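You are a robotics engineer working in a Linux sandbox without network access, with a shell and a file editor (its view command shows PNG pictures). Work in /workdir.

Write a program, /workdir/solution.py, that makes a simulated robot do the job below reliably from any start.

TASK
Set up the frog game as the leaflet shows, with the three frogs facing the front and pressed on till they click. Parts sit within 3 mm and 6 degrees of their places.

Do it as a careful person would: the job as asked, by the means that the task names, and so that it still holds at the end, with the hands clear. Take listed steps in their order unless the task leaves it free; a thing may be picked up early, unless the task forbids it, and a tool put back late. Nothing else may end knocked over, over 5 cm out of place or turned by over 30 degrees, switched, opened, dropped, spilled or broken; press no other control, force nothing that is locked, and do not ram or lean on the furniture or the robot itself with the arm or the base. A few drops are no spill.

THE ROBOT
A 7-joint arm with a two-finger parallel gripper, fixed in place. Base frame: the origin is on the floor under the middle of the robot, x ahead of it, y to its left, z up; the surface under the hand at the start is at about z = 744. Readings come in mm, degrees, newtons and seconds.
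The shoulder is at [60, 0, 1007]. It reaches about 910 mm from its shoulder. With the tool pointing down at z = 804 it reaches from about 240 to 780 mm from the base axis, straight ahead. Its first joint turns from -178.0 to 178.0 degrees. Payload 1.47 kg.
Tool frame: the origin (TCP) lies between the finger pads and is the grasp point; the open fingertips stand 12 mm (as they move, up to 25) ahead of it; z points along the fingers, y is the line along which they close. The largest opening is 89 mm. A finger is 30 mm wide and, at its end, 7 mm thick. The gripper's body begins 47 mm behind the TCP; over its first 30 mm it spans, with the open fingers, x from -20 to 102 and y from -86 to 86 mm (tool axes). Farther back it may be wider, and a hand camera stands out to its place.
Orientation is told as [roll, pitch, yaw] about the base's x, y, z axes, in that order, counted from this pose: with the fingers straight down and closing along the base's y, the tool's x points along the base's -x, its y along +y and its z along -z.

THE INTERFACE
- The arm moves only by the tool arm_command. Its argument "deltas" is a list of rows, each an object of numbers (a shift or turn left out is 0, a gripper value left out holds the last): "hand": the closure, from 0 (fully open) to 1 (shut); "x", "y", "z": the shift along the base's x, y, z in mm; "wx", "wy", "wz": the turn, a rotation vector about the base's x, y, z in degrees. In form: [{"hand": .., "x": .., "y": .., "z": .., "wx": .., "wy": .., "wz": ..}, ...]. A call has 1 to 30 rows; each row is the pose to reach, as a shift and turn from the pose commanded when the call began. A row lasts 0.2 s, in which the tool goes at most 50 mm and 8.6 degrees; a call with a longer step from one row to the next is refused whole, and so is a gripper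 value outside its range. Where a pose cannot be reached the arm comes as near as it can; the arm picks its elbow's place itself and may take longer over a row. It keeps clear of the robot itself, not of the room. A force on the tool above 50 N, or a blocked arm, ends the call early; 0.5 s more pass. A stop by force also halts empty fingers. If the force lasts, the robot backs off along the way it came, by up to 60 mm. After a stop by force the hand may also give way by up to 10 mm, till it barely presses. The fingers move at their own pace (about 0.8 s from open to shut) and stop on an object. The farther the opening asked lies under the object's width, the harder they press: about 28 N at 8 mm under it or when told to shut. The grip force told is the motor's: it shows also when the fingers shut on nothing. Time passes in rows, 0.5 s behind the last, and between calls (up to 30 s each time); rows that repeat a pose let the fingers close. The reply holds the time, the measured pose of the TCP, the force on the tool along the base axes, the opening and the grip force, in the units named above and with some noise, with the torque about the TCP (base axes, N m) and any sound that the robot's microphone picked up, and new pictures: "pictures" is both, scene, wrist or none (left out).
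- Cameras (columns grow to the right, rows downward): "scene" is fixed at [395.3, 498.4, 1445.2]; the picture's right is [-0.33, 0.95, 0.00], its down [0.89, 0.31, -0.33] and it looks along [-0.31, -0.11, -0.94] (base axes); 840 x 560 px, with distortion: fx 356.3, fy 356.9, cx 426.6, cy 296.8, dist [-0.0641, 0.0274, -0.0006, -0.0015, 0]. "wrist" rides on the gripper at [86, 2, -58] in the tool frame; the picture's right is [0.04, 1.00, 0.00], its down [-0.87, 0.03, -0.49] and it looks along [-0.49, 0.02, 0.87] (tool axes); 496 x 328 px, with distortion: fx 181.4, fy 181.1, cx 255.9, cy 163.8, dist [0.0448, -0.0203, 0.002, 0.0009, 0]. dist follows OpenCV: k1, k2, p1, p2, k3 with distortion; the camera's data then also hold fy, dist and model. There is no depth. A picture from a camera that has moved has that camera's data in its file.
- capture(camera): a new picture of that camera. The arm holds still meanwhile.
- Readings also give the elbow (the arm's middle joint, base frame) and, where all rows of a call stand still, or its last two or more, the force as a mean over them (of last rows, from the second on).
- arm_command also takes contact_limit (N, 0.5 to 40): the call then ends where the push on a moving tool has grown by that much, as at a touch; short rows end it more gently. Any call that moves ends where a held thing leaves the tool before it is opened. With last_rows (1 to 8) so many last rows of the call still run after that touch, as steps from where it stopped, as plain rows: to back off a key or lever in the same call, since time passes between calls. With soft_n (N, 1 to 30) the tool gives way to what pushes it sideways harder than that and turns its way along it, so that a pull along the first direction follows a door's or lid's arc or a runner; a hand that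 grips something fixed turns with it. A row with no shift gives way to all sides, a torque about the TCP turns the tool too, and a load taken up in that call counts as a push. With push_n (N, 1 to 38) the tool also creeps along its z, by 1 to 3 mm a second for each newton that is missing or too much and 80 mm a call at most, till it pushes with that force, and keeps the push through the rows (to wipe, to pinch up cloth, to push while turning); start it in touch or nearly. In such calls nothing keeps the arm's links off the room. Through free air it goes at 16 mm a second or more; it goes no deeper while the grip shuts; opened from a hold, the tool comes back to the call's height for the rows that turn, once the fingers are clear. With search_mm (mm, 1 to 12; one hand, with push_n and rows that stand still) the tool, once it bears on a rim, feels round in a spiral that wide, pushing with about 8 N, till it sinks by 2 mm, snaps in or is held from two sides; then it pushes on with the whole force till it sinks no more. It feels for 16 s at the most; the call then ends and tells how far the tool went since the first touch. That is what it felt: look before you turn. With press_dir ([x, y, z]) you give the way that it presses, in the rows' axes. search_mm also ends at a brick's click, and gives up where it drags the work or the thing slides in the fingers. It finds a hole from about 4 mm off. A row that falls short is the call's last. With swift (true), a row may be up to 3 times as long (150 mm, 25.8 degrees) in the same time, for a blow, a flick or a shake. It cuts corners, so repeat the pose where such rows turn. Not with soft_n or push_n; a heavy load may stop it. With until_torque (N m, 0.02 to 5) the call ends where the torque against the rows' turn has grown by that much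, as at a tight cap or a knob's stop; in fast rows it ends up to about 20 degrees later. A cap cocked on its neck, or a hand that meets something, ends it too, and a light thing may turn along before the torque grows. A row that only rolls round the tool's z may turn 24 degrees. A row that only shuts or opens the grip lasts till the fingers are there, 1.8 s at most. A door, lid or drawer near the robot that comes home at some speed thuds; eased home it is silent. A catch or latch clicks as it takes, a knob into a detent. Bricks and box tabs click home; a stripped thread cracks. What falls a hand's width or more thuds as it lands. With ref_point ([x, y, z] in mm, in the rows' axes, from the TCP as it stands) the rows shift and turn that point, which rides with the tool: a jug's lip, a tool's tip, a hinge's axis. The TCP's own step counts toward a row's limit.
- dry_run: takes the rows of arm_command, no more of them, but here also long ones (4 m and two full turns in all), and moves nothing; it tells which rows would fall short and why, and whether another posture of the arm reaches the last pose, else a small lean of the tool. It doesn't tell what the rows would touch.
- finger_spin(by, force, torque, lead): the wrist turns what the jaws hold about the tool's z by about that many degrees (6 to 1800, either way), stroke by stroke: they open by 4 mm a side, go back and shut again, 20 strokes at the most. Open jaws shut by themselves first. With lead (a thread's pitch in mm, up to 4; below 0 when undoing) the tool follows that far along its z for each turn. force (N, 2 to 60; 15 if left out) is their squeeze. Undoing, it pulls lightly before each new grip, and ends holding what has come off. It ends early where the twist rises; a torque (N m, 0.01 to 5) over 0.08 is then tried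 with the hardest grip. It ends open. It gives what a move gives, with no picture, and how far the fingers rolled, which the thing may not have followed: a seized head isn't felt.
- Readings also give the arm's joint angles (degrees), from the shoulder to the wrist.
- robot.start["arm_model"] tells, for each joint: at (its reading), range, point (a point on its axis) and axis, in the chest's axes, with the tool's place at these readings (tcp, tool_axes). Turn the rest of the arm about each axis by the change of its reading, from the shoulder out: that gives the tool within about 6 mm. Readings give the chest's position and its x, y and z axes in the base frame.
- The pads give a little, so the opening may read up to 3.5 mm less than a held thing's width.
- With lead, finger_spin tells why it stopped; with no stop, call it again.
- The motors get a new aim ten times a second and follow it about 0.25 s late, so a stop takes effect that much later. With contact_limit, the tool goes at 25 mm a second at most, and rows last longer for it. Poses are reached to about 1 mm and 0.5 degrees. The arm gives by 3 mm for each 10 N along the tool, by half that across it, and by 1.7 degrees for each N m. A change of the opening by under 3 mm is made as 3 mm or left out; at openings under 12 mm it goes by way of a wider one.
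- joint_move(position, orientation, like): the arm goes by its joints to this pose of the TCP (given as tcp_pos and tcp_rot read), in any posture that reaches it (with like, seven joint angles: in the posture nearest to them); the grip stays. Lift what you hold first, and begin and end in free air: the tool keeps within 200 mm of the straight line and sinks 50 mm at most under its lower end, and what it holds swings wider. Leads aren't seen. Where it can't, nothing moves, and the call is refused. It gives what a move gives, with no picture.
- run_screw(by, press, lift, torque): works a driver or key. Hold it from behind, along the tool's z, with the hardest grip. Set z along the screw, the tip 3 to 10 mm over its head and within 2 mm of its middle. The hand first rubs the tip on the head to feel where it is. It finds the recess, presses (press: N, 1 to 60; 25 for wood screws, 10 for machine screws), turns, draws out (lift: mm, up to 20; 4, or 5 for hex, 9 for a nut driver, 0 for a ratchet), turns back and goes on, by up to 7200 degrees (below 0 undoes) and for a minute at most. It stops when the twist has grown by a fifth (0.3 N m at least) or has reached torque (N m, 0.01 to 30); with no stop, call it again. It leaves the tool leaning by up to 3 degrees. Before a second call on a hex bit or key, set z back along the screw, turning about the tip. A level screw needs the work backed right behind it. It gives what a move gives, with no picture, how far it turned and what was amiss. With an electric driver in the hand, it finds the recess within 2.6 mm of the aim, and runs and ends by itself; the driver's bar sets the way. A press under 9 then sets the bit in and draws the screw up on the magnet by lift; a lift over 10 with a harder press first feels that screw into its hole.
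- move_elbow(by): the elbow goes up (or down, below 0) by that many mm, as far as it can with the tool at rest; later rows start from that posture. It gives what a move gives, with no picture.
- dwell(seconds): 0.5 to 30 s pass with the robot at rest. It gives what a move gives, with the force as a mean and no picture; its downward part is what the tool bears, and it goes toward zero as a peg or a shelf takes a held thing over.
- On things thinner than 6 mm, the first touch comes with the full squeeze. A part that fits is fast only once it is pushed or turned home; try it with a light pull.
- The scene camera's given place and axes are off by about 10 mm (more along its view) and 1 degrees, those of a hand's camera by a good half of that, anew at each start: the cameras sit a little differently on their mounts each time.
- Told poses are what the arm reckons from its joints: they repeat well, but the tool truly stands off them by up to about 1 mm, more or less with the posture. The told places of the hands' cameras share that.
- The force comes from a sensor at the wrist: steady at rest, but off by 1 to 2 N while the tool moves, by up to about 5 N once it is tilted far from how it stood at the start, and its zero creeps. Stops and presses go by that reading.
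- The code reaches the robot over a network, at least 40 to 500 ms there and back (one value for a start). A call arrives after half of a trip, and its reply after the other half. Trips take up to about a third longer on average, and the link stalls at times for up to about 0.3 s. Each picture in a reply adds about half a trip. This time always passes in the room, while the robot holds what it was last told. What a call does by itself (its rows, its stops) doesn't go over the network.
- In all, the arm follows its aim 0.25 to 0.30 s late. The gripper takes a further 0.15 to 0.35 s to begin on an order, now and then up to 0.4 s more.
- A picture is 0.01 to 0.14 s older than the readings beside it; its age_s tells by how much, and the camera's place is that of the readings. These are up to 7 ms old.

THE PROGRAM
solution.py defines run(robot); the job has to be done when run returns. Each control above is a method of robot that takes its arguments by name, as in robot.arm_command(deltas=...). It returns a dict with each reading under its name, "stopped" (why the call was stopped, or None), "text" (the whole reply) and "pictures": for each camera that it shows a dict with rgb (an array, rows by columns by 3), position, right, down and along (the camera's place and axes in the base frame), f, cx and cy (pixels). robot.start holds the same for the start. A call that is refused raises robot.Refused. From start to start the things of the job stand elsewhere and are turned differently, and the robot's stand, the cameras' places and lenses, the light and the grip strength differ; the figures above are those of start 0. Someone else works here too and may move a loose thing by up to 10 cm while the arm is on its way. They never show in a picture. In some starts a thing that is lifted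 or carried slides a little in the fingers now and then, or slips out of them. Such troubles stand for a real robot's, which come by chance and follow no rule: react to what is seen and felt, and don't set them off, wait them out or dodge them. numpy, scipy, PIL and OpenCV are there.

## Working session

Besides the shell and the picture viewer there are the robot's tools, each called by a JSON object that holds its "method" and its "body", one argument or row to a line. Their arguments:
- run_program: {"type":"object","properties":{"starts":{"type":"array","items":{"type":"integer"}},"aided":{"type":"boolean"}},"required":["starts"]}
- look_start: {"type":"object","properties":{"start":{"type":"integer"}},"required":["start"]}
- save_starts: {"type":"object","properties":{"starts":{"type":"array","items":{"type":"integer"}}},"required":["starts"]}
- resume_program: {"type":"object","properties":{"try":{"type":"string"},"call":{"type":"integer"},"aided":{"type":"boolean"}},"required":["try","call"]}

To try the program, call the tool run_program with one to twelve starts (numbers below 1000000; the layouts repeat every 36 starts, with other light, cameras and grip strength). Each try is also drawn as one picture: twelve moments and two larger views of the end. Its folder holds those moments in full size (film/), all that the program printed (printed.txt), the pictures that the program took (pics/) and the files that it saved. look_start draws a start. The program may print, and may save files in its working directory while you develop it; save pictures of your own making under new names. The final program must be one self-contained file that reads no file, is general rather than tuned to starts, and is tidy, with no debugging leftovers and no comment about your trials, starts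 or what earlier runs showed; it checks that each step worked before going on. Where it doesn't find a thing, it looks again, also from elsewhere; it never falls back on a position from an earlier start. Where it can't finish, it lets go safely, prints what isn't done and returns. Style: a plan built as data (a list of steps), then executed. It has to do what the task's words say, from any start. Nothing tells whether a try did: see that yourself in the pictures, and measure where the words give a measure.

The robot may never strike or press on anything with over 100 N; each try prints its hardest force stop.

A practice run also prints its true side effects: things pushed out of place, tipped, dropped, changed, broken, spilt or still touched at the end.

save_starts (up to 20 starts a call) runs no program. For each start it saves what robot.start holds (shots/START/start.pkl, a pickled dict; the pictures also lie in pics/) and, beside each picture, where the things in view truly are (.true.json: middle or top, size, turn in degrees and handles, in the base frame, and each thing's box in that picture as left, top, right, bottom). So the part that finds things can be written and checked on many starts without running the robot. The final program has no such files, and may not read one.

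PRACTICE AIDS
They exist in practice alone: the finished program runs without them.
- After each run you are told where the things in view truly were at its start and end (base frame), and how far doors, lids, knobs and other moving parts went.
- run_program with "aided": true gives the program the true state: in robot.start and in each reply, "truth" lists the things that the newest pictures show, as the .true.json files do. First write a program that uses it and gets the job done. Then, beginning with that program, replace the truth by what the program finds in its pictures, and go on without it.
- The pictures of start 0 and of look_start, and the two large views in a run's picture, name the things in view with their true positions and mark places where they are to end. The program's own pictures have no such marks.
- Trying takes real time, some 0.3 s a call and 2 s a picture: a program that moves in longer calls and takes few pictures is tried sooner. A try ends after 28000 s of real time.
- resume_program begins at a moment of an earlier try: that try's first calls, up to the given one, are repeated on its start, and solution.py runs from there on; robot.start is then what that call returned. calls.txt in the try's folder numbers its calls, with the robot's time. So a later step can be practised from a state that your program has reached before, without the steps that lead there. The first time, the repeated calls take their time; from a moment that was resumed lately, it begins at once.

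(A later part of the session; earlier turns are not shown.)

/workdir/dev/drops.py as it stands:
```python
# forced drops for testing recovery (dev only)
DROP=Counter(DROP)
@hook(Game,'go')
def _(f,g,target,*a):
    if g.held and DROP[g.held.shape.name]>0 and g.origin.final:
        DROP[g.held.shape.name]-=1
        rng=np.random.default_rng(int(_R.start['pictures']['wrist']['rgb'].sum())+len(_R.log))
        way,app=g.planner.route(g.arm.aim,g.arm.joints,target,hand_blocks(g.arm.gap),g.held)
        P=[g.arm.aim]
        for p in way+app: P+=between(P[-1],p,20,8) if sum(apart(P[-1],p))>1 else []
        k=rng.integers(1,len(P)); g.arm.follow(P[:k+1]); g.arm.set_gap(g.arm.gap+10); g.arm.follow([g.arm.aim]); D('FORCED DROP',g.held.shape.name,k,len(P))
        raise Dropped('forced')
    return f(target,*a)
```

```bash
cd /workdir && wc -l src/*.py && cat build.sh && ls
```

```text
   28 src/00_head.py
   90 src/10_geometry.py
  239 src/20_shapes.py
  126 src/30_arm.py
  297 src/40_vision.py
  240 src/50_scene.py
  302 src/60_planner.py
  375 src/70_game.py
   27 src/80_plan.py
   37 src/90_run.py
 1761 total
#!/bin/sh
# build.sh [dev [extra python for the hooks]]
cd /workdir; cat src/*.py > solution.py
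if [ "$1" = dev ]; then { echo "HOOKS=r'''"; cat dev/hooks.py; echo "DROP=[]"; echo "$2"; cat dev/drops.py; echo "'''"; cat dev/wrap.py; } >> solution.py; fi
python3 -c "exec(open('solution.py').read())" && wc -l solution.py
build.sh
calls.py
crop.py
dev
drops.py
lg.py
mont.py
pics
pm.py
runs
shots
solution.py
src
src_ctx4
src_ctx5
src_ctx6
start0
tr.py
v
x1.py
x_exp.py
x_lib.py
```

```bash
cd /workdir && cat src/70_game.py
```

```text
# ---------------------------------------------------------------- looking and handling

class Game:
    """The robot at work on the game."""

    def __init__(self, robot):
        self.robot, self.arm, self.planner = robot, Arm(robot), Planner(robot.start)
        self.mount = np.eye(4)  # how the hand camera sits against its told pose
        self.scene = None
        self.part = None        # the part that was picked up last
        self.held = None        # how it sits in the tool frame, while it is in the fingers
        self.origin = None      # the transfer with which it was picked up
        self.reaches = Counter()  # how often the hand has gone for each part without getting hold of it
        self.hauled = set()       # the names of the holders that have been drawn nearer
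        self.surveys = 0

    def look(self):
        view = View(self.robot.capture(camera="wrist")["pictures"]["wrist"], self.arm.pose, self.arm.gap, self.mount)
        if self.scene:
            self.scene.study(view)
        return view

    def go(self, target, gap=None):
        """Travels to a pose; near other things it feels its way."""
        gaps = self.arm.gap, self.arm.gap if gap is None else gap
        way, approach = self.planner.route(self.arm.aim, self.arm.joints, target, hand_blocks(max(gaps), min(gaps)), self.held)
        may_droop = self.held and self.held.shape.holder and self.origin.source[2, 2] < 0.9
        self.arm.move(way, gap=gap, **({"contact_limit": 12} if may_droop else {}))
        if not self.held:
            self.unwind()
        if apart(self.arm.aim, target)[0] > 3:
            self.arm.move(approach, contact_limit=7)

    def unwind(self):
        """Brings the elbow back on top if it has wandered off to one side, and there is room for that."""
        (posture,), (reached,) = self.planner.kinematics.solve([self.arm.aim])
        if reached and abs(self.arm.joints[2]) > 40:
            joints = np.linspace(self.arm.joints, posture, 12)
            room, height = self.planner.room(self.planner.kinematics.forward(joints)[0], joints, hand_blocks(self.arm.gap))
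            if room.min() > 25 and height.min() > HEADROOM:
                self.arm.take_posture(posture)

    def tour(self, stations):
        """Pictures from those of the camera's (azimuth, distance, height, tilt) stations that can be reached."""
        for azimuth, distance, height, tilt in stations:
            eye = self.planner.kinematics.shoulder * (1, 1, 0) + turn(Z, azimuth) @ (distance, 0, ROUGH_TABLE + height)
            with suppress(NoWay):
                self.go(self.planner.camera_pose(eye, azimuth, 0, tilt), OPEN)
                yield self.look()

    def inspect(self, thing, count, earlier=()):
        """Makes up a number of close pictures of a thing from different sides."""
        views = list(earlier)
        while len(views) < count:
            self.go(self.planner.vantage(thing, self.arm.joints, views, hand_blocks(self.arm.gap)))
            views.append(self.look())
        return views

    def get_bearings(self):
        """Finds the base, calibrates the camera on it and surveys the table."""
        shoulder, overview = self.planner.kinematics.shoulder, []
        azimuths = sorted(range(-95, 130, 35), key=lambda azimuth: abs(azimuth - heading(self.arm.pose[:3, 3] - shoulder)))
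        for view in self.tour((azimuth, distance, 400, tilt) for distance, tilt in ((500, 20), (560, 30)) for azimuth in azimuths):
            overview.append(view)
            views = [view]
            base, scale, mount, agreement = calibrate(views, find_base(view, ROUGH_TABLE + DECK), 0.96, np.eye(4))
            for roll, tilt, distance in ((0, 30, 260), (65, 10, 230), (140, 30, 240), (0, 0, 220), (-65, 40, 250), (-140, 10, 230)):
                if agreement < 0.55:
                    break
                tool = self.planner.camera_pose(base[:3, 3], heading(base[:3, 3] - shoulder), roll, tilt)
                with suppress(NoWay):
                    self.go(tool @ pose(-distance * GAZE))
                    views.append(self.look())
                    base, scale, mount, agreement = calibrate(views, base, scale, mount)
            if agreement > 0.55 and len(views) > 3:
                self.mount, views = mount, overview[:-1] + views
                for earlier in views:
                    earlier.camera = earlier.told @ mount
                views += self.circuit(base)
                self.planner.scene = self.scene = Scene(base, scale, views)
                self.planner.floor = self.scene.table
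                return self.scene.take_stock(views)
        raise Trouble("the game's base is not to be seen")

    def circuit(self, base):
        """Pictures of the table around the base, from other stations each time."""
        middle, rise = heading(base[:3, 3] - self.planner.kinematics.shoulder) + 11 * np.sin(2 * self.surveys), 25 * (self.surveys % 3)
        self.surveys += 1
        return list(self.tour([(middle + side, 490, 290 + rise, 5) for side in (35, 10, -15, -40, -65)]
                              + [(middle + side, 660, 300 + rise, 22) for side in (-58, -38, -18, 5, 35)]))

    def survey(self, *lost):
        views = self.circuit(self.scene.base.pose) + self.inspect(self.scene.base, 3)
        self.scene.things = self.scene.others(*lost)
        self.scene.track_base(views)
        self.scene.take_stock(views)

    def locate(self, thing, views=(), credit=0):
        """Looks closely at a loose part from two sides, and follows it if it has moved. `credit` speaks for its known pose."""
        for _ in range(3):
            expected = thing.centre
            views = self.inspect(thing, 2, views)
            if self.scene.base.is_under(expected):
                self.scene.track_base(views)
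            self.scene.follow_up(thing, views, credit)
            if np.linalg.norm(thing.centre - expected) < 40:
                return
            views, credit = (), 0

    def pick(self, thing, transfer):
        """Takes a last look, grips the part and lifts it clear."""
        grip, name = transfer.grip, thing.shape.name
        if np.isinf(transfer.cost):
            raise Trouble(f"the fingers can't get at the {name}")
        tool = grip.on(transfer.source)
        self.reaches[thing] += 1
        self.go(tool @ pose(-45 * Z), grip.gap)
        seen, rating = self.scene.refit(thing, [self.look()])
        if rating < 0.2 or np.linalg.norm(seen.centre - thing.centre) > 3.5:
            raise Trouble(f"the {name} has moved")
        self.arm.move([tool], within=(0.9, 0.6), contact_limit=4)
        if grip.scoop is not None:
            tool = shifted(tool, 24 * Z + 4 * tool[:3, 2] * (1, 1, 0))
            self.arm.follow([tool], pace=5)
        self.arm.set_gap(grip.width - 12)
        gap = self.arm.gap
        if abs(gap - grip.width) > 4.5:
            self.release(grip.gap)
            raise Trouble(f"the fingers did not get hold of the {name}")
        self.scene.forget(thing)
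        del self.reaches[thing]
        self.part, self.held, self.origin = thing, Thing(thing.shape, inverse(grip.pose)), transfer
        self.arm.move([shifted(tool, (2 * thing.shape.raised + 20) * Z)], contact_limit=9)
        if abs(self.arm.gap - gap) > 3:
            raise Trouble(f"the {name} has slid in the fingers")

    def check_hold(self, view):
        """Sees how the part sits in the fingers by now. Tells whether that is clear."""
        shape, tool, pads = self.held.shape, view.tool, pose(15 * Z)
        part = Thing(shape, tool @ self.held.pose)
        sighting = Sighting(shape, part.centre, [view], self.scene.things)
        stiffness = in_axes_of(tool, GRIPPED)
        seen, agreement = sighting.fit(part, False, stiffness, 2)
        if agreement < 0.5:
            poses = (shifted(tool @ pads @ pose(rot=turn(Y, angle)) @ inverse(pads) @ self.held.pose, -sag * Z)
                     for sag in (0, 7, 14, 21) for angle in (-32, -16, 0, 16, 32))
            fits = [sighting.fit(Thing(shape, where), False, stiffness, 6) for where in poses]
            seen, agreement = max((fit for fit in fits if fit[1] > agreement + 0.17), default=(seen, agreement),
                                  key=lambda fit: fit[1] - sum(apart(fit[0].pose, part.pose)) / 150)
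        if agreement > 0.5 and (np.linalg.norm(seen.centre - part.centre) > 2 or apart(seen.pose, part.pose)[1] > 1 + 50 / shape.radius):
            self.held.pose = inverse(tool) @ seen.pose
        return agreement > 0.4

    def feel_hold(self, place):
        """Stands the held part on its tabs beside the slots, to feel how far it hangs from the fingers."""
        arm = self.arm
        stands = [place @ pose((0, aside, TAB * self.scene.scale)) for aside in (-7, 7)]
        stand = stands[self.planner.check([where @ inverse(self.held.pose) for where in stands], hand_blocks(arm.gap))[1].argmax()]
        tool = stand @ inverse(self.held.pose)
        arm.move([shifted(tool, 20 * Z)], contact_limit=5)
        if not arm.follow([shifted(tool, -10 * Z)], pace=3, contact_limit=4):
            raise Trouble(f"the {self.held.shape.name} does not touch down")
        tool = shifted(tool, (arm.pose - tool)[2, 3] * Z)
        self.held.pose = inverse(tool) @ stand
        arm.move([shifted(tool, 5 * Z)])

    def put(self, place, travel=None):
        """Lowers the held part into a place, feeling for the opening if need be, and lets go."""
        arm, shape = self.arm, self.held.shape
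        tabbed = bool(shape.holder) and place[2, 2] > 0.9
        travel = travel or TAB * tabbed
        for _ in range(4):
            hover = shifted(place @ inverse(self.held.pose), (travel + 30) * Z)
            self.go(hover)
            view = self.look()
            if not self.check_hold(view) and travel and not tabbed:
                raise Trouble(f"the {shape.name} has shifted in the fingers")
            if self.scene.base.is_under(place[:3, 3]):
                place = self.scene.track_base([view], Thing(shape, view.tool @ self.held.pose)) @ place
            if np.any(np.greater(apart(hover, shifted(place @ inverse(self.held.pose), (travel + 30) * Z)), (8, 6))):
                continue
            if tabbed:
                self.feel_hold(place)
            tool = place @ inverse(self.held.pose)
            if travel:
                arm.move([shifted(tool, (travel + 5) * Z)], within=(0.6, 0.4), contact_limit=5)
            arm.follow([shifted(tool, -4 * Z)], pace=2.5, contact_limit=3.5)
            if SLACK < (arm.pose - tool)[2, 3] < travel - 4:
                arm.follow([shifted(tool, -4 * Z)], pace=2.5, contact_limit=5)
            if travel and (arm.pose - tool)[2, 3] > SLACK:
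                arm.follow([arm.aim], rest=2, push_n=8, search_mm=6, press_dir=[0, 0, -1])
            if not travel or (arm.pose - tool)[2, 3] < SLACK:
                return self.let_go(place)
            arm.follow([shifted(tool, ((arm.pose - tool)[2, 3] + 1) * Z)], pace=4)
            arm.move([shifted(tool, (travel + 20) * Z)], contact_limit=9)
        raise Trouble(f"the {shape.name} does not go in")

    def let_go(self, place):
        self.part.pose, self.held = place, None
        self.scene.things.append(self.part)
        self.release(self.origin.grip.gap)

    def release(self, gap):
        """Eases the fingers off, opens them and draws them back."""
        self.arm.set_gap(self.arm.gap + 3)
        self.arm.set_gap(gap)
        back = between(self.arm.aim, self.arm.aim @ pose(-45 * Z), 12, 90)
        self.arm.follow(itertools.compress(back, self.planner.kinematics.solve(back)[1]), contact_limit=10)

    def reach_for(self, thing, choices):
        """Brings the open fingers round a part that is in its place, with the handiest of some grips, and returns that."""
        costs = self.planner.costs(thing, [thing.pose], choices)[0] + [grip.cost for grip in choices]
        if np.isinf(costs.min()):
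            raise Trouble(f"the fingers can't get at the {thing.shape.name}")
        grip = choices[costs.argmin()]
        tool = thing.pose @ grip.pose
        self.go(tool @ pose(-45 * Z), grip.gap)
        self.arm.follow([tool], contact_limit=4)
        if apart(self.arm.pose, tool)[0] > SLACK:
            raise Trouble(f"the fingers don't go over the {thing.shape.name}")
        return grip

    def press(self, frog):
        """Holds a frog by its body, with the fingertips on its hind legs, and bears down till it clicks."""
        arm, shape = self.arm, frog.shape
        if arm.clicked_at(frog.centre):
            return
        width = 0.65 * shape.faces[0].width
        tcp = (0, 2, shape.saddle + 2 + fingertip(width))
        grip = self.reach_for(frog, [Grip(pose(tcp, turn(Z, yaw) @ DOWN), width, width + 14, 0) for yaw in (90, -90)])
        arm.set_gap(0)
        tool, unloaded = frog.pose @ grip.pose, arm.force[2]
        for _ in range(18):
            if arm.clicked_at(frog.centre) or arm.force[2] - unloaded > 38:
                break
            if arm.follow([shifted(arm.aim, arm.force * (0.6, 0.6, 0) - 3 * Z)], rest=2):
                break
        arm.follow([shifted(tool, (arm.pose - tool)[2, 3] * Z)], pace=8)
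        self.release(grip.gap)
        if not arm.clicked_at(frog.centre):
            raise Trouble(f"the {shape.name} did not click")

    def level(self, wheel):
        """Closes the fingers on the wheel's vanes to set them as the leaflet shows.

        The axle tends to roll in its notches, so it is left leaning against one of their walls.
        """
        choices = grips(replace(wheel.shape, faces=wheel.shape.faces[:1]), [(Z, (wheel.centre - self.scene.base.centre)[2])])
        for side in (1, -1, 1, -1):
            leaning = twist(side * np.array([0, -1.5, 0, 2.5, 0, 0]))
            grip = self.reach_for(wheel, [replace(grip, pose=leaning @ grip.pose, gap=grip.width + 14) for grip in choices])
            self.arm.set_gap(grip.width - 3)
            self.release(grip.gap)
            seen, _ = self.scene.refit(wheel, self.inspect(wheel, 2, [self.look()]))
            if abs(wrap(4 * rotvec((inverse(wheel.pose) @ seen.pose)[:3, :3])[0])) / 4 < 5.5:
                return

    def make_room(self, thing):
        """Sets one of a part's nearest neighbours aside, or else draws the part into the open."""
        distances = {other: np.linalg.norm(other.centre - thing.centre) for other in self.scene.loose(*self.scene.shapes.values())}
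        for other in sorted(distances, key=distances.get)[1:]:
            if distances[other] < 75 + thing.shape.radius and not other.shape.holder and np.isfinite(self.planner.aside(other).cost):
                self.locate(other)
                transfer = self.planner.aside(other)
                self.pick(other, transfer)
                self.put(transfer.destination)
                return self.locate(other)
        self.draw_out(thing)

    def draw_out(self, thing):
        """Lays the shut fingertips lightly on a part and slides it along, following it down if it sinks."""
        arm = self.arm
        tool, shift = self.planner.stroke(thing)
        del self.reaches[thing]
        self.go(shifted(tool, 25 * Z), 0)
        for share in (0, 0.25, 0.5, 0.75):
            arm.follow([shifted(arm.aim, (-20 if share else -45) * Z)], pace=3, contact_limit=2.5)
            level = shifted(tool, share * shift + ((arm.pose - tool)[2, 3] - 2) * Z)
            if arm.follow([level, shifted(level, shift / 4), shifted(level, shift / 4 + 4 * Z)], contact_limit=10):
                break
        arm.follow([shifted(arm.aim, (tool[2, 3] + 30 - arm.aim[2, 3]) * Z)], contact_limit=10)

    def draw_holder_near(self, thing):
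        """Uses a part as a handle to slide its holder a little nearer, if the slots behind it are out of reach."""
        arm, planner = self.arm, self.planner
        for holder in self.scene.holders:
            slotted = any(apart(slot, thing.pose)[0] < SLACK for slot in holder.slots)
            change = planner.haul(holder) if slotted and holder.shape.name not in self.hauled else None
            if change is not None:
                choices = grips(replace(thing.shape, faces=thing.shape.faces[:1]), [(Z, 0)])
                costs = planner.costs(thing, [change @ thing.pose], choices)[0]
                grip = self.reach_for(thing, [replace(grip, cost=grip.cost + cost) for grip, cost in zip(choices, costs)])
                self.hauled.add(holder.shape.name)
                arm.set_gap(grip.width - 12)
                in_hand = inverse(arm.pose) @ holder.pose
                with suppress(Dropped):
                    arm.follow(between(arm.aim, change @ arm.aim, 4, 2), contact_limit=12)
                self.scene.carry(holder, arm.pose @ in_hand)
                self.release(grip.gap)
                self.locate(thing)

    def bring(self, step):
        """Takes the handiest of the step's parts to its place, setting it down for a new grip where needed."""
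        shape = self.scene.shapes[step.shape]
        if shape in self.scene.missing():
            self.survey()
        if self.scene.claim(step):
            return
        if not self.scene.loose(shape):
            raise Trouble(f"no {shape.name} is to be seen")
        in_the_way = {thing: bool(self.scene.base.is_under(thing.centre)) for thing in self.scene.loose(shape)}
        thing = min(in_the_way, key=lambda part: self.planner.transfer(part, self.scene.goal(step), in_the_way[part]).cost - 100 * in_the_way[part])
        self.locate(thing)
        self.draw_holder_near(thing)
        for _ in range(5):
            transfer = self.planner.transfer(thing, self.scene.goal(step))
            if np.isinf(transfer.cost) or self.reaches[thing] > 1:
                self.make_room(thing)
                self.locate(thing)
                continue
            self.pick(thing, transfer)
            self.put(transfer.destination, step.travel * transfer.final)
            self.locate(thing, [self.look()], credit=0.15 * transfer.final)
            if self.scene.claim(step):
                return
        raise Trouble(f"the {shape.name} does not come to sit in its place")

    def perform(self, step):
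        if not self.scene.claim(step):
            self.bring(step)
        if step.finish:
            step.finish(self, self.scene.placed[step])

    def recover(self, trouble):
        """Frees the hand after a mishap: a part goes back where it came from, and one that has slipped out is looked for."""
        arm = self.arm
        if not self.held:
            return self.release(arm.gap + 3)
        if not isinstance(trouble, Dropped):
            with suppress(Dropped):
                return self.put_back()
        last = arm.pose @ self.held.pose
        self.let_go(shifted(last, (self.scene.ground(last[:3, 3]) + self.part.shape.raised - last[2, 3]) * Z))
        self.survey(self.part)

    def put_back(self):
        """Returns the held part to where it came from or, failing that, sets it down right below."""
        try:
            self.put(self.origin.source)
        except Dropped:
            raise
        except Trouble:
            self.arm.follow([shifted(self.arm.aim, (self.scene.table - self.arm.aim[2, 3]) * Z)], contact_limit=4)
            self.let_go(self.arm.pose @ self.held.pose)

    def review(self):
        """Looks over the game from three sides, and closely at doubtful parts. Returns the steps whose parts have left their places."""
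        scene, undone = self.scene, []
        views = self.inspect(scene.base, 3)
        scene.track_base(views)
        for step, thing in list(scene.placed.items()):
            covered = hidden(thing.centre + 300 * Z, thing.centre[None], scene.obstacles(thing))[0]
            if not covered and not self.arm.clicked_at(thing.centre) and scene.refit(thing, views)[1] < 0.3:
                del scene.placed[step]
                with suppress(Trouble):
                    self.locate(thing, credit=0.15)
                undone += [] if scene.claim(step) else [step]
        return undone

    def withdraw(self):
        """Takes the hand high above the table."""
        azimuth = heading(self.arm.pose[:3, 3] - self.planner.kinematics.shoulder)
        next(self.tour((azimuth + side, 480, 400, 10) for side in (0, -25, 25, -50, 50)), None)
```

```bash
cd /workdir && cat src/80_plan.py src/90_run.py src/00_head.py
```

```text
# ---------------------------------------------------------------- the plan

@dataclass(eq=False)
class Step:
    stage: int             # its number on the leaflet; within a stage the order is free
    title: str
    shape: Shape
    place: np.ndarray      # on the base
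    travel: float          # how far the part slides down into its place
    finish: object = None  # what is done to the part once it is there


PLAN = [
    Step(2, "green frog on the left", SMALL_FROG, pose((*PEGS[0], 0)), 10, Game.press),
    Step(2, "green frog on the right", SMALL_FROG, pose((*PEGS[2], 0)), 10, Game.press),
    Step(2, "gold frog in the middle", LARGE_FROG, pose((*PEGS[1], 0)), 10, Game.press),
    Step(3, "paddle wheel in its cradle", WHEEL, pose((0, -40, 26.5)), 12, Game.level),
    Step(4, "arch on the left", ARCH, pose((-75, -25, 0)), TAB),
    Step(4, "arch on the right", ARCH, pose((75, -25, 0)), TAB),
    Step(5, "lower gold ring on the left post", GOLD_RING, pose((*POSTS[0], 0)), 36),
    Step(5, "lower silver ring on the right post", SILVER_RING, pose((*POSTS[1], 0)), 36),
    Step(5, "upper gold ring on the left post", GOLD_RING, pose((*POSTS[0], 10)), 26),
    Step(5, "upper silver ring on the right post", SILVER_RING, pose((*POSTS[1], 10)), 26),
    Step(6, "back board", BACK_BOARD, pose((0, 102, 0)), TAB),
    Step(7, "side board on the left", SIDE_BOARD, pose((-146, 10, 0), turn(Z, 90)), TAB),
    Step(7, "side board on the right", SIDE_BOARD, pose((146, 10, 0), turn(Z, 90)), TAB),
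]

ATTEMPTS = 4


def attempt(game, step):
    """Tries a step a few times. Tells whether it is done."""
    for _ in range(ATTEMPTS):
        try:
            game.perform(step)
            return True
        except Trouble as trouble:
            print(f"{step.title}: {trouble}")
            with suppress(Trouble):
                game.recover(trouble)
    return False


def execute(game, plan):
    """Works through the steps, coming back to a failed one before the next stage or layer. Returns those that are not done."""
    undone = []
    for _, steps in itertools.groupby(plan, lambda step: (step.stage, step.place[2, 3])):
        failed = [step for step in steps if not attempt(game, step)]
        undone += [step for step in failed if not attempt(game, step)]
    return undone


def run(robot):
    game, undone = Game(robot), PLAN
    try:
        game.get_bearings()
        undone = execute(game, PLAN)
        undone += execute(game, game.review())
    except Trouble as trouble:
        print(trouble)
    with suppress(Trouble):
        game.withdraw()
    print("Not done: " + ", ".join(step.title for step in undone) if undone else "The game is set up.")
"""Sets up the frog game: frogs, paddle wheel, arches, rings, back board and side boards.

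The hand camera is calibrated on the holes of the game's base. Every part is located by fitting its outline to
several pictures, regripped on the table where it lies awkwardly, fitted by feel and then checked by eye.
Lengths are in mm, angles in degrees, and poses are 4 x 4 matrices.
"""
import itertools
from collections import Counter
from contextlib import suppress
from dataclasses import dataclass, field, replace

import cv2
import numpy as np
from scipy.spatial.transform import Rotation


class Trouble(Exception):
    """A step did not work out as planned."""


class NoWay(Trouble):
    """The hand can't get to a pose."""


class Dropped(Trouble):
    """The held part has left the fingers."""
```

```bash
cd /workdir && cat src/30_arm.py && cat dev/hooks.py dev/wrap.py dev/drops.py
```

```text
# ---------------------------------------------------------------- the arm

DOWN = np.diag([-1.0, 1.0, -1.0])


class Kinematics:
    """The arm's joints, for stacks of poses, with the elbow up and the wrist bent one way."""

    def __init__(self, start):
        model, chest = start["arm_model"], np.array(start["chest position"])
        self.zero = np.array(model["at"])
        self.pivots = np.array(model["point"]) + chest
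        self.axes = np.array([unit(a) for a in model["axis"]])
        self.tool = pose(model["tcp"] + chest, Rotation.from_matrix(np.transpose(model["tool_axes"])).as_matrix())
        self.low, self.high = (np.array(model["range"]) + (14, -14)).T
        self.low[3], self.high[3], self.low[5], self.low[6], self.high[6] = 28, 178, 14, -180, 180
        self.shoulder = self.pivots[1]

    def forward(self, joints):
        """Tool poses, and the pivots and axes of the joints."""
        angles = np.radians(joints - self.zero)[..., None, None]
        cross = np.cross(np.eye(3), self.axes[:, None])
        turns = np.eye(3) + np.sin(angles) * cross + (1 - np.cos(angles)) * (cross @ cross)
        chain, pivots, axes = np.tile(np.eye(4), (len(joints), 1, 1)), [], []
        for i, (pivot, axis) in enumerate(zip(self.pivots, self.axes)):
            pivots.append(chain[:, :3, :3] @ pivot + chain[:, :3, 3])
            axes.append(chain[:, :3, :3] @ axis)
            chain[:, :3, :3] = chain[:, :3, :3] @ turns[:, i]
            chain[:, :3, 3] = pivots[-1] - chain[:, :3, :3] @ pivot
        return chain @ self.tool, np.stack(pivots, 1), np.stack(axes, 1)

    def solve(self, targets):
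        """Joint angles for the poses, and which of the poses are in easy reach."""
        targets = np.asarray(targets)
        wrist = targets[:, :3, 3] - 247 * targets[:, :3, 2]
        joints = np.tile([0.0, 30, 0, 90, 0, 60, 0], (len(targets), 1))
        joints[:, 0] = heading((wrist - self.shoulder).T)
        used = [0, 1, 3, 4, 5]
        for _ in range(22):
            tools, pivots, axes = self.forward(joints)
            along = tools[:, :3, 2]
            here = tools[:, :3, 3] - 247 * along
            error = np.hstack([(wrist - here) / 200, targets[:, :3, 2] - along])
            jac = np.concatenate([np.cross(axes, here[:, None] - pivots) / 200, np.cross(axes, along[:, None])], 2)[:, used]
            step = np.degrees(np.linalg.solve(jac @ jac.swapaxes(1, 2) + 1e-3 * np.eye(5), jac @ error[..., None])[..., 0])
            joints[:, used] += step / np.maximum(1, np.abs(step).max(1, keepdims=True) / 25)
            joints[:, 3], joints[:, 5] = np.maximum(joints[:, 3], 2), np.maximum(joints[:, 5], 5)
        roll = self.forward(joints)[0][:, :3, :3].swapaxes(1, 2) @ targets[:, :3, :3]
        joints[:, 6] = heading(roll[:, :, 0].T)
        clear_of_mast = (np.abs(joints[:, 0]) < 107) | (joints[:, 1] < 15)
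        return joints, (np.linalg.norm(error, axis=1) < 2e-3) & ((joints > self.low) & (joints < self.high)).all(1) & clear_of_mast


def between(a, b, length, angle):
    """Poses on the straight way from a to b, in steps no longer than given; b is the last."""
    way = np.r_[b[:3, 3] - a[:3, 3], rotvec(b[:3, :3] @ a[:3, :3].T)]
    count = int(max(np.linalg.norm(way[:3]) / length, np.linalg.norm(way[3:]) / angle)) + 1
    return [nudged(a, way * (i + 1) / count) for i in range(count)]


class Arm:
    """Moves to absolute poses and keeps the newest readings."""

    def __init__(self, robot):
        self.robot = robot
        self.clicks = []  # where the tool was at each click
        self.read(robot.start)
        self.aim = self.pose

    def read(self, reply):
        self.pose = pose(reply["tcp_pos"], Rotation.from_euler("xyz", reply["tcp_rot"], degrees=True).as_matrix() @ DOWN)
        self.joints = np.array(reply["joint angles"])
        self.gap = reply["finger_gap"]
        self.force = np.array(reply["force"])
        if any(sound in str(reply.get("heard")) for sound in ("snap", "click")):
            self.clicks.append(self.pose[:3, 3])

    def follow(self, waypoints, gap=None, pace=45, rest=1, **options):
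        """Goes through the poses. Returns why it stopped short, or None."""
        poses = []
        for point in waypoints:
            poses += between(poses[-1] if poses else self.aim, point, pace, 8.3)
        poses += poses[-1:] * rest
        for first in range(0, len(poses), 30):
            chunk = poses[first:first + 30]
            ways = [np.r_[p[:3, 3] - self.aim[:3, 3], rotvec(p[:3, :3] @ self.aim[:3, :3].T)].round(4) for p in chunk]
            grip = {} if gap is None else {"hand": float(np.clip(1 - gap / OPEN, 0, 1))}
            rows = [dict(zip(("x", "y", "z", "wx", "wy", "wz"), way.tolist()), **grip) for way in ways]
            try:
                reply = self.robot.arm_command(deltas=rows, **options)
            except self.robot.Refused as refusal:
                raise Trouble(f"the move was refused ({refusal})") from None
            self.read(reply)
            stop = reply["stopped"] or ("out of reach" if "out of reach" in reply["text"] else None)
            self.aim = self.pose if stop or "push_n" in options else chunk[-1]
            if stop and "left the tool" in stop:
                raise Dropped("it slipped out of the fingers")
            if stop:
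                return stop.split(";")[0]
        return None

    def move(self, waypoints, within=(1.8, 1.0), **options):
        """Goes through free air, and corrects what error is left."""
        for _ in range(4):
            stop = self.follow(waypoints, **options)
            if stop or np.linalg.norm(self.force) > 11:
                kind = NoWay if stop and ("reach" in stop or "body" in stop) else Trouble
                raise kind(f"the hand was held up ({stop or 'by a force'})")
            if np.all(np.less(apart(self.pose, self.aim), within)):
                return
            self.aim, waypoints = self.pose, waypoints[-1:]

    def take_posture(self, joints):
        """Comes back to the same pose with the joints near the given angles."""
        orientation = Rotation.from_matrix(self.aim[:3, :3] @ DOWN).as_euler("xyz", degrees=True)
        with suppress(self.robot.Refused):
            self.read(self.robot.joint_move(position=self.aim[:3, 3].tolist(), orientation=orientation.tolist(), like=joints.tolist()))
            self.aim = self.pose

    def set_gap(self, gap):
        self.follow([self.aim], gap=gap, rest=0)

    def clicked_at(self, point):
        return any(np.linalg.norm((place - point)[:2]) < 35 for place in self.clicks)


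MAXT=7; MAXCALLS=750; TR=[]
@hook(Game,'get_bearings')
def _(f,g):
    f(); event('mount',g.scene,mount=g.mount,scale=g.scene.scale); D('base',brief(g.scene.base),'s %.3f'%g.scene.scale,'table %.1f'%g.scene.table,'mount',six(np.eye(4),g.mount))
@hook(Scene,'take_stock')
def _(f,sc,views):
    event('stock',sc,views,placed=[pack(t) for t in sc.placed.values()]); f(views); D('STOCK',len(views),'views; missing',[s.name for s in sc.missing()],*[brief(t) for t in sc.things if t.shape.name!='base' and not t.shape.faces])
@hook(Scene,'hunt')
def _(f,sc,shape,views,*a):
    r=f(shape,views,*a); D('  hunt'+'S'*(len(a)>1 and len(_R.log)<45),' | '.join('%s %.2f %s'%(brief(t),q,terr(t,[x for v in views for x in _R.log[v.n-1][2].get('truth',[])]) if q>.2 else '') for t,q in r[:1])); return r
@hook(Scene,'refit')
def _(f,sc,thing,views):
    who=traceback.extract_stack()[-3].name
    if who!='take_stock': event(who,sc,views,i=sc.things.index(thing))
    r=f(thing,views); C=pose(thing.shape.centre)
    if who!='take_stock' or r[1]<.3: D('  refit/'+who,thing.shape.name,six(thing.pose@C,r[0].pose@C),'%.2f'%r[1],terr(r[0]))
    return r
@hook(Game,'perform')
def _(f,g,step):
    D('==',step.title)
    try: return f(step)
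    except Trouble as e:
        D('TROUBLE',e); TR.append(e)
        if len(TR)>=MAXT: raise Abort()
        raise
@hook(Game,'recover')
def _(f,g,*a):
    try: return f(*a)
    except Trouble as e: D('TROUBLE in recover',e); raise
@hook(Game,'pick')
def _(f,g,thing,tr):
    ln=lambda T:round(np.degrees(np.arccos(min(1,-tr.grip.on(T)[2,2]))))
    D('  pick cost %.1f lean %d>%d axis %s final %s width %.1f gap %.1f'%(tr.cost,ln(tr.source),ln(tr.destination),'xyz'[np.abs(tr.grip.pose[:3,1]).argmax()]+'SCOOP'*(tr.grip.scoop is not None),tr.final,tr.grip.width,tr.grip.gap))
    try: f(thing,tr)
    finally: D('  held gap',g.arm.gap)
@hook(Sighting,'fit')
def _(f,s,thing,*a,**k):
    r=f(thing,*a,**k)
    who=traceback.extract_stack()[-3].name
    if who in('check_hold','track_base') and not (who=='check_hold' and hasattr(s,'dev')):
        s.dev=1; C=pose(thing.shape.centre); D('  fit/%s'%who,len(s.evidence),six(thing.pose@C,r[0].pose@C),'%.2f'%r[1],terr(thing) if who=='check_hold' else '',terr(r[0]) if who!='check_hold' else '')
    return r
@hook(Game,'let_go')
def _(f,g,place):
    D('  let go: off',six(place,g.arm.pose@g.held.pose),'F',g.arm.force); f(place)
@hook(Game,'feel_hold')
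def _(f,g,place):
    h=g.held.pose; f(place); d=(g.arm.pose@(g.held.pose-h))[2,3]
    if abs(d)>1.5: D('  FEEL %.1f'%d)
@hook(Game,'review')
def _(f,g):
    D('== review'); return f()
@hook(Game,'withdraw')
def _(f,g):
    f(); T=[t for k,_,r in _R.log[-25:] if k=='capture' for t in r.get('truth',[])]
    D('wheel tilt',[t['tilt'] for t in T if 'wheel' in t['name']][-1:])
@hook(Game,'reach_for')
def _(f,g,thing,c):
    if thing.shape.spins: D('  LEVEL',[t['tilt'] for t in _R.truth if 'wheel' in t['name']])
    return f(thing,c)
@hook(Game,'look')
def _(f,g):
    if len(_R.log)>MAXCALLS: raise Abort()
    v=f(); v.n=len(_R.log); _R.log[-1][2].update(tool=g.arm.pose,gap=g.arm.gap); return v
@hook(Game,'check_hold')
def _(f,g,view):
    h=pack(g.held); event('hold',g.scene,[view],held=h); r=f(view)
    if not r or apart(h[2],g.held.pose)[0]>0: D('  HOLD',r,six(h[2],g.held.pose),terr(Thing(g.held.shape,view.tool@g.held.pose)))
    return r
@hook(Planner,'transfer')
def _(f,p,thing,goal,*a):
    if not a: event('transfer',p.scene,i=p.scene.things.index(thing),goal=goal)
    return f(thing,goal,*a)
@hook(Game,'go')
def _(f,g,target,*a):
    try: f(target,*a)
    except NoWay: event('noway',g.scene,target=target,aim=g.arm.aim,joints=g.arm.joints,gap=g.arm.gap,held=g.held and pack(g.held)) if g.scene else 0; D('  NOWAY'); raise
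    q=g.planner.kinematics.solve([target])[0][0]
    if np.abs(q-g.arm.joints).max()>75: D('  POSTURE',q.round(),g.arm.joints.round())
@hook(Planner,'stroke')
def _(f,p,thing):
    event('stroke',p.scene,i=p.scene.things.index(thing)); r=f(thing); D('  DRAG',brief(thing),r[1],r[0][:3,2]); return r
@hook(Scene,'carry')
def _(f,sc,p,to):
    D('  CARRY',p.shape.name,six(p.pose,to)); return f(p,to)

# ======== dev wrapper
import pickle,time,traceback,functools
np.set_printoptions(precision=1,suppress=True,linewidth=200)
_F=None; _R=None
def D(*a):
    print('[%d]'%len(_R.log),*a,file=_F,flush=True)
class Abort(Exception): pass
TIMES=Counter()
class Recorder:
    def __init__(s,r): s.r=r; s.start=r.start; s.Refused=r.Refused; s.log=[]; s.truth=[]
    def __getattr__(s,name):
        def call(**kw):
            t=time.time()
            try: rep=getattr(s.r,name)(**kw); TIMES[name]+=time.time()-t; TIMES['n_'+name]+=1
            except s.Refused as e: s.log.append((name,kw,str(e))); D('REFUSED',name,e); raise
            k=dict(rep); k['pictures']={c:{a:b for a,b in p.items() if a!='rgb'} for c,p in rep.get('pictures',{}).items()}
            s.log.append((name,kw,k))
            if name=='capture': s.truth=rep.get('truth',[])
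            if rep.get('stopped') or rep.get('heard') or 'out of reach' in rep['text'] or 'push_n' in kw:
                D('   ','SEARCH' if 'push_n' in kw else kw.get('contact_limit',''),str(rep.get('stopped') or '').split(';')[0].replace('the force on the tool changed by as much as was asked','touch').replace('stopped in ','')[:70],rep.get('heard',''),'OOR' if 'out of reach' in rep['text'] else '',rep.get('the tool went since the first touch',''),'F',rep.get('force'))
            return rep
        return call
KEY={'green frog':'green frog','gold frog':'gold frog','paddle wheel':'wheel','arch':'white arch','gold ring':'gold thr','silver ring':'silver thr','back board':'back board','side board':'side board','arch holder':'arch holder','leaflet':'leaflet','board holder':'board holder','base':'game base'}
def terr(thing,T=None):
    P=apply(thing.pose,thing.shape.corners if thing.shape.holder else thing.shape.points); c=[t for t in T or _R.truth if KEY[thing.shape.name] in t['name'] and 'centre' in t]
    if not c: return ''
    t=min(c,key=lambda t:np.linalg.norm(t['centre']-thing.centre)); R=turn(Z,t['yaw']); Q=P@R; m=R@(Q.min(0)+Q.max(0))/2
    per=360//len(thing.shape.likenesses); tilt=np.degrees(np.arccos(np.clip(thing.pose[2,2],-1,1)))
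    return '<err %s top%.1f y%.1f t%.0f/%d>'%(m[:2]-t['centre'][:2],P[:,2].max()-t['foot_top_z'][1],(heading(thing.pose[:,0])-t['yaw']+per/2)%per-per/2 if tilt<45 and per>20 else 0,tilt,t.get('tilt',0))
def six(a,b):
    d=inverse(a)@b; return np.r_[d[:3,3],rotvec(d[:3,:3])]
def brief(t): return '%s %s yaw%.0f up%s'%(t.shape.name,t.centre.round(),heading(t.pose[:,0]),t.pose[2,:3] if t.pose[2,2]<.98 else '')
def hook(cls,name):
    def deco(f):
        if hasattr(cls,name):
            orig=getattr(cls,name); setattr(cls,name,lambda s,*a,**k:f(functools.partial(orig,s),s,*a,**k))
    return deco
EV=[]
def pack(t): return (t.shape.name,t.shape.radius,t.pose.copy())
def event(kind,sc,views=(),**k): EV.append(dict(kind=kind,n=len(_R.log),views=[v.n for v in views],things=[pack(t) for t in sc.things],**k))
exec(HOOKS)
_run=run
def run(robot,out='dev.txt',save='rec.pkl'):
    global _F,_R
    _F=open(out,'w'); _R=Recorder(robot); t0=time.time()
    try: _run(_R)
    except Abort: D('ABORT')
    except Exception: D(traceback.format_exc()); raise
    finally:
        D('END real %.0fs cpu %.0fs'%(time.time()-t0,time.process_time()),{k:round(v) for k,v in TIMES.items()})
        if save: pickle.dump(dict(ev=EV,log=_R.log,start={k:v for k,v in robot.start.items() if k!='pictures'}),open(save,'wb'))
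# forced drops for testing recovery (dev only)
DROP=Counter(DROP)
@hook(Game,'go')
def _(f,g,target,*a):
    if g.held and DROP[g.held.shape.name]>0 and g.origin.final:
        DROP[g.held.shape.name]-=1
        rng=np.random.default_rng(int(_R.start['pictures']['wrist']['rgb'].sum())+len(_R.log))
        way,app=g.planner.route(g.arm.aim,g.arm.joints,target,hand_blocks(g.arm.gap),g.held)
        P=[g.arm.aim]
        for p in way+app: P+=between(P[-1],p,20,8) if sum(apart(P[-1],p))>1 else []
        k=rng.integers(1,len(P)); g.arm.follow(P[:k+1]); g.arm.set_gap(g.arm.gap+10); g.arm.follow([g.arm.aim]); D('FORCED DROP',g.held.shape.name,k,len(P))
        raise Dropped('forced')
    return f(target,*a)
```

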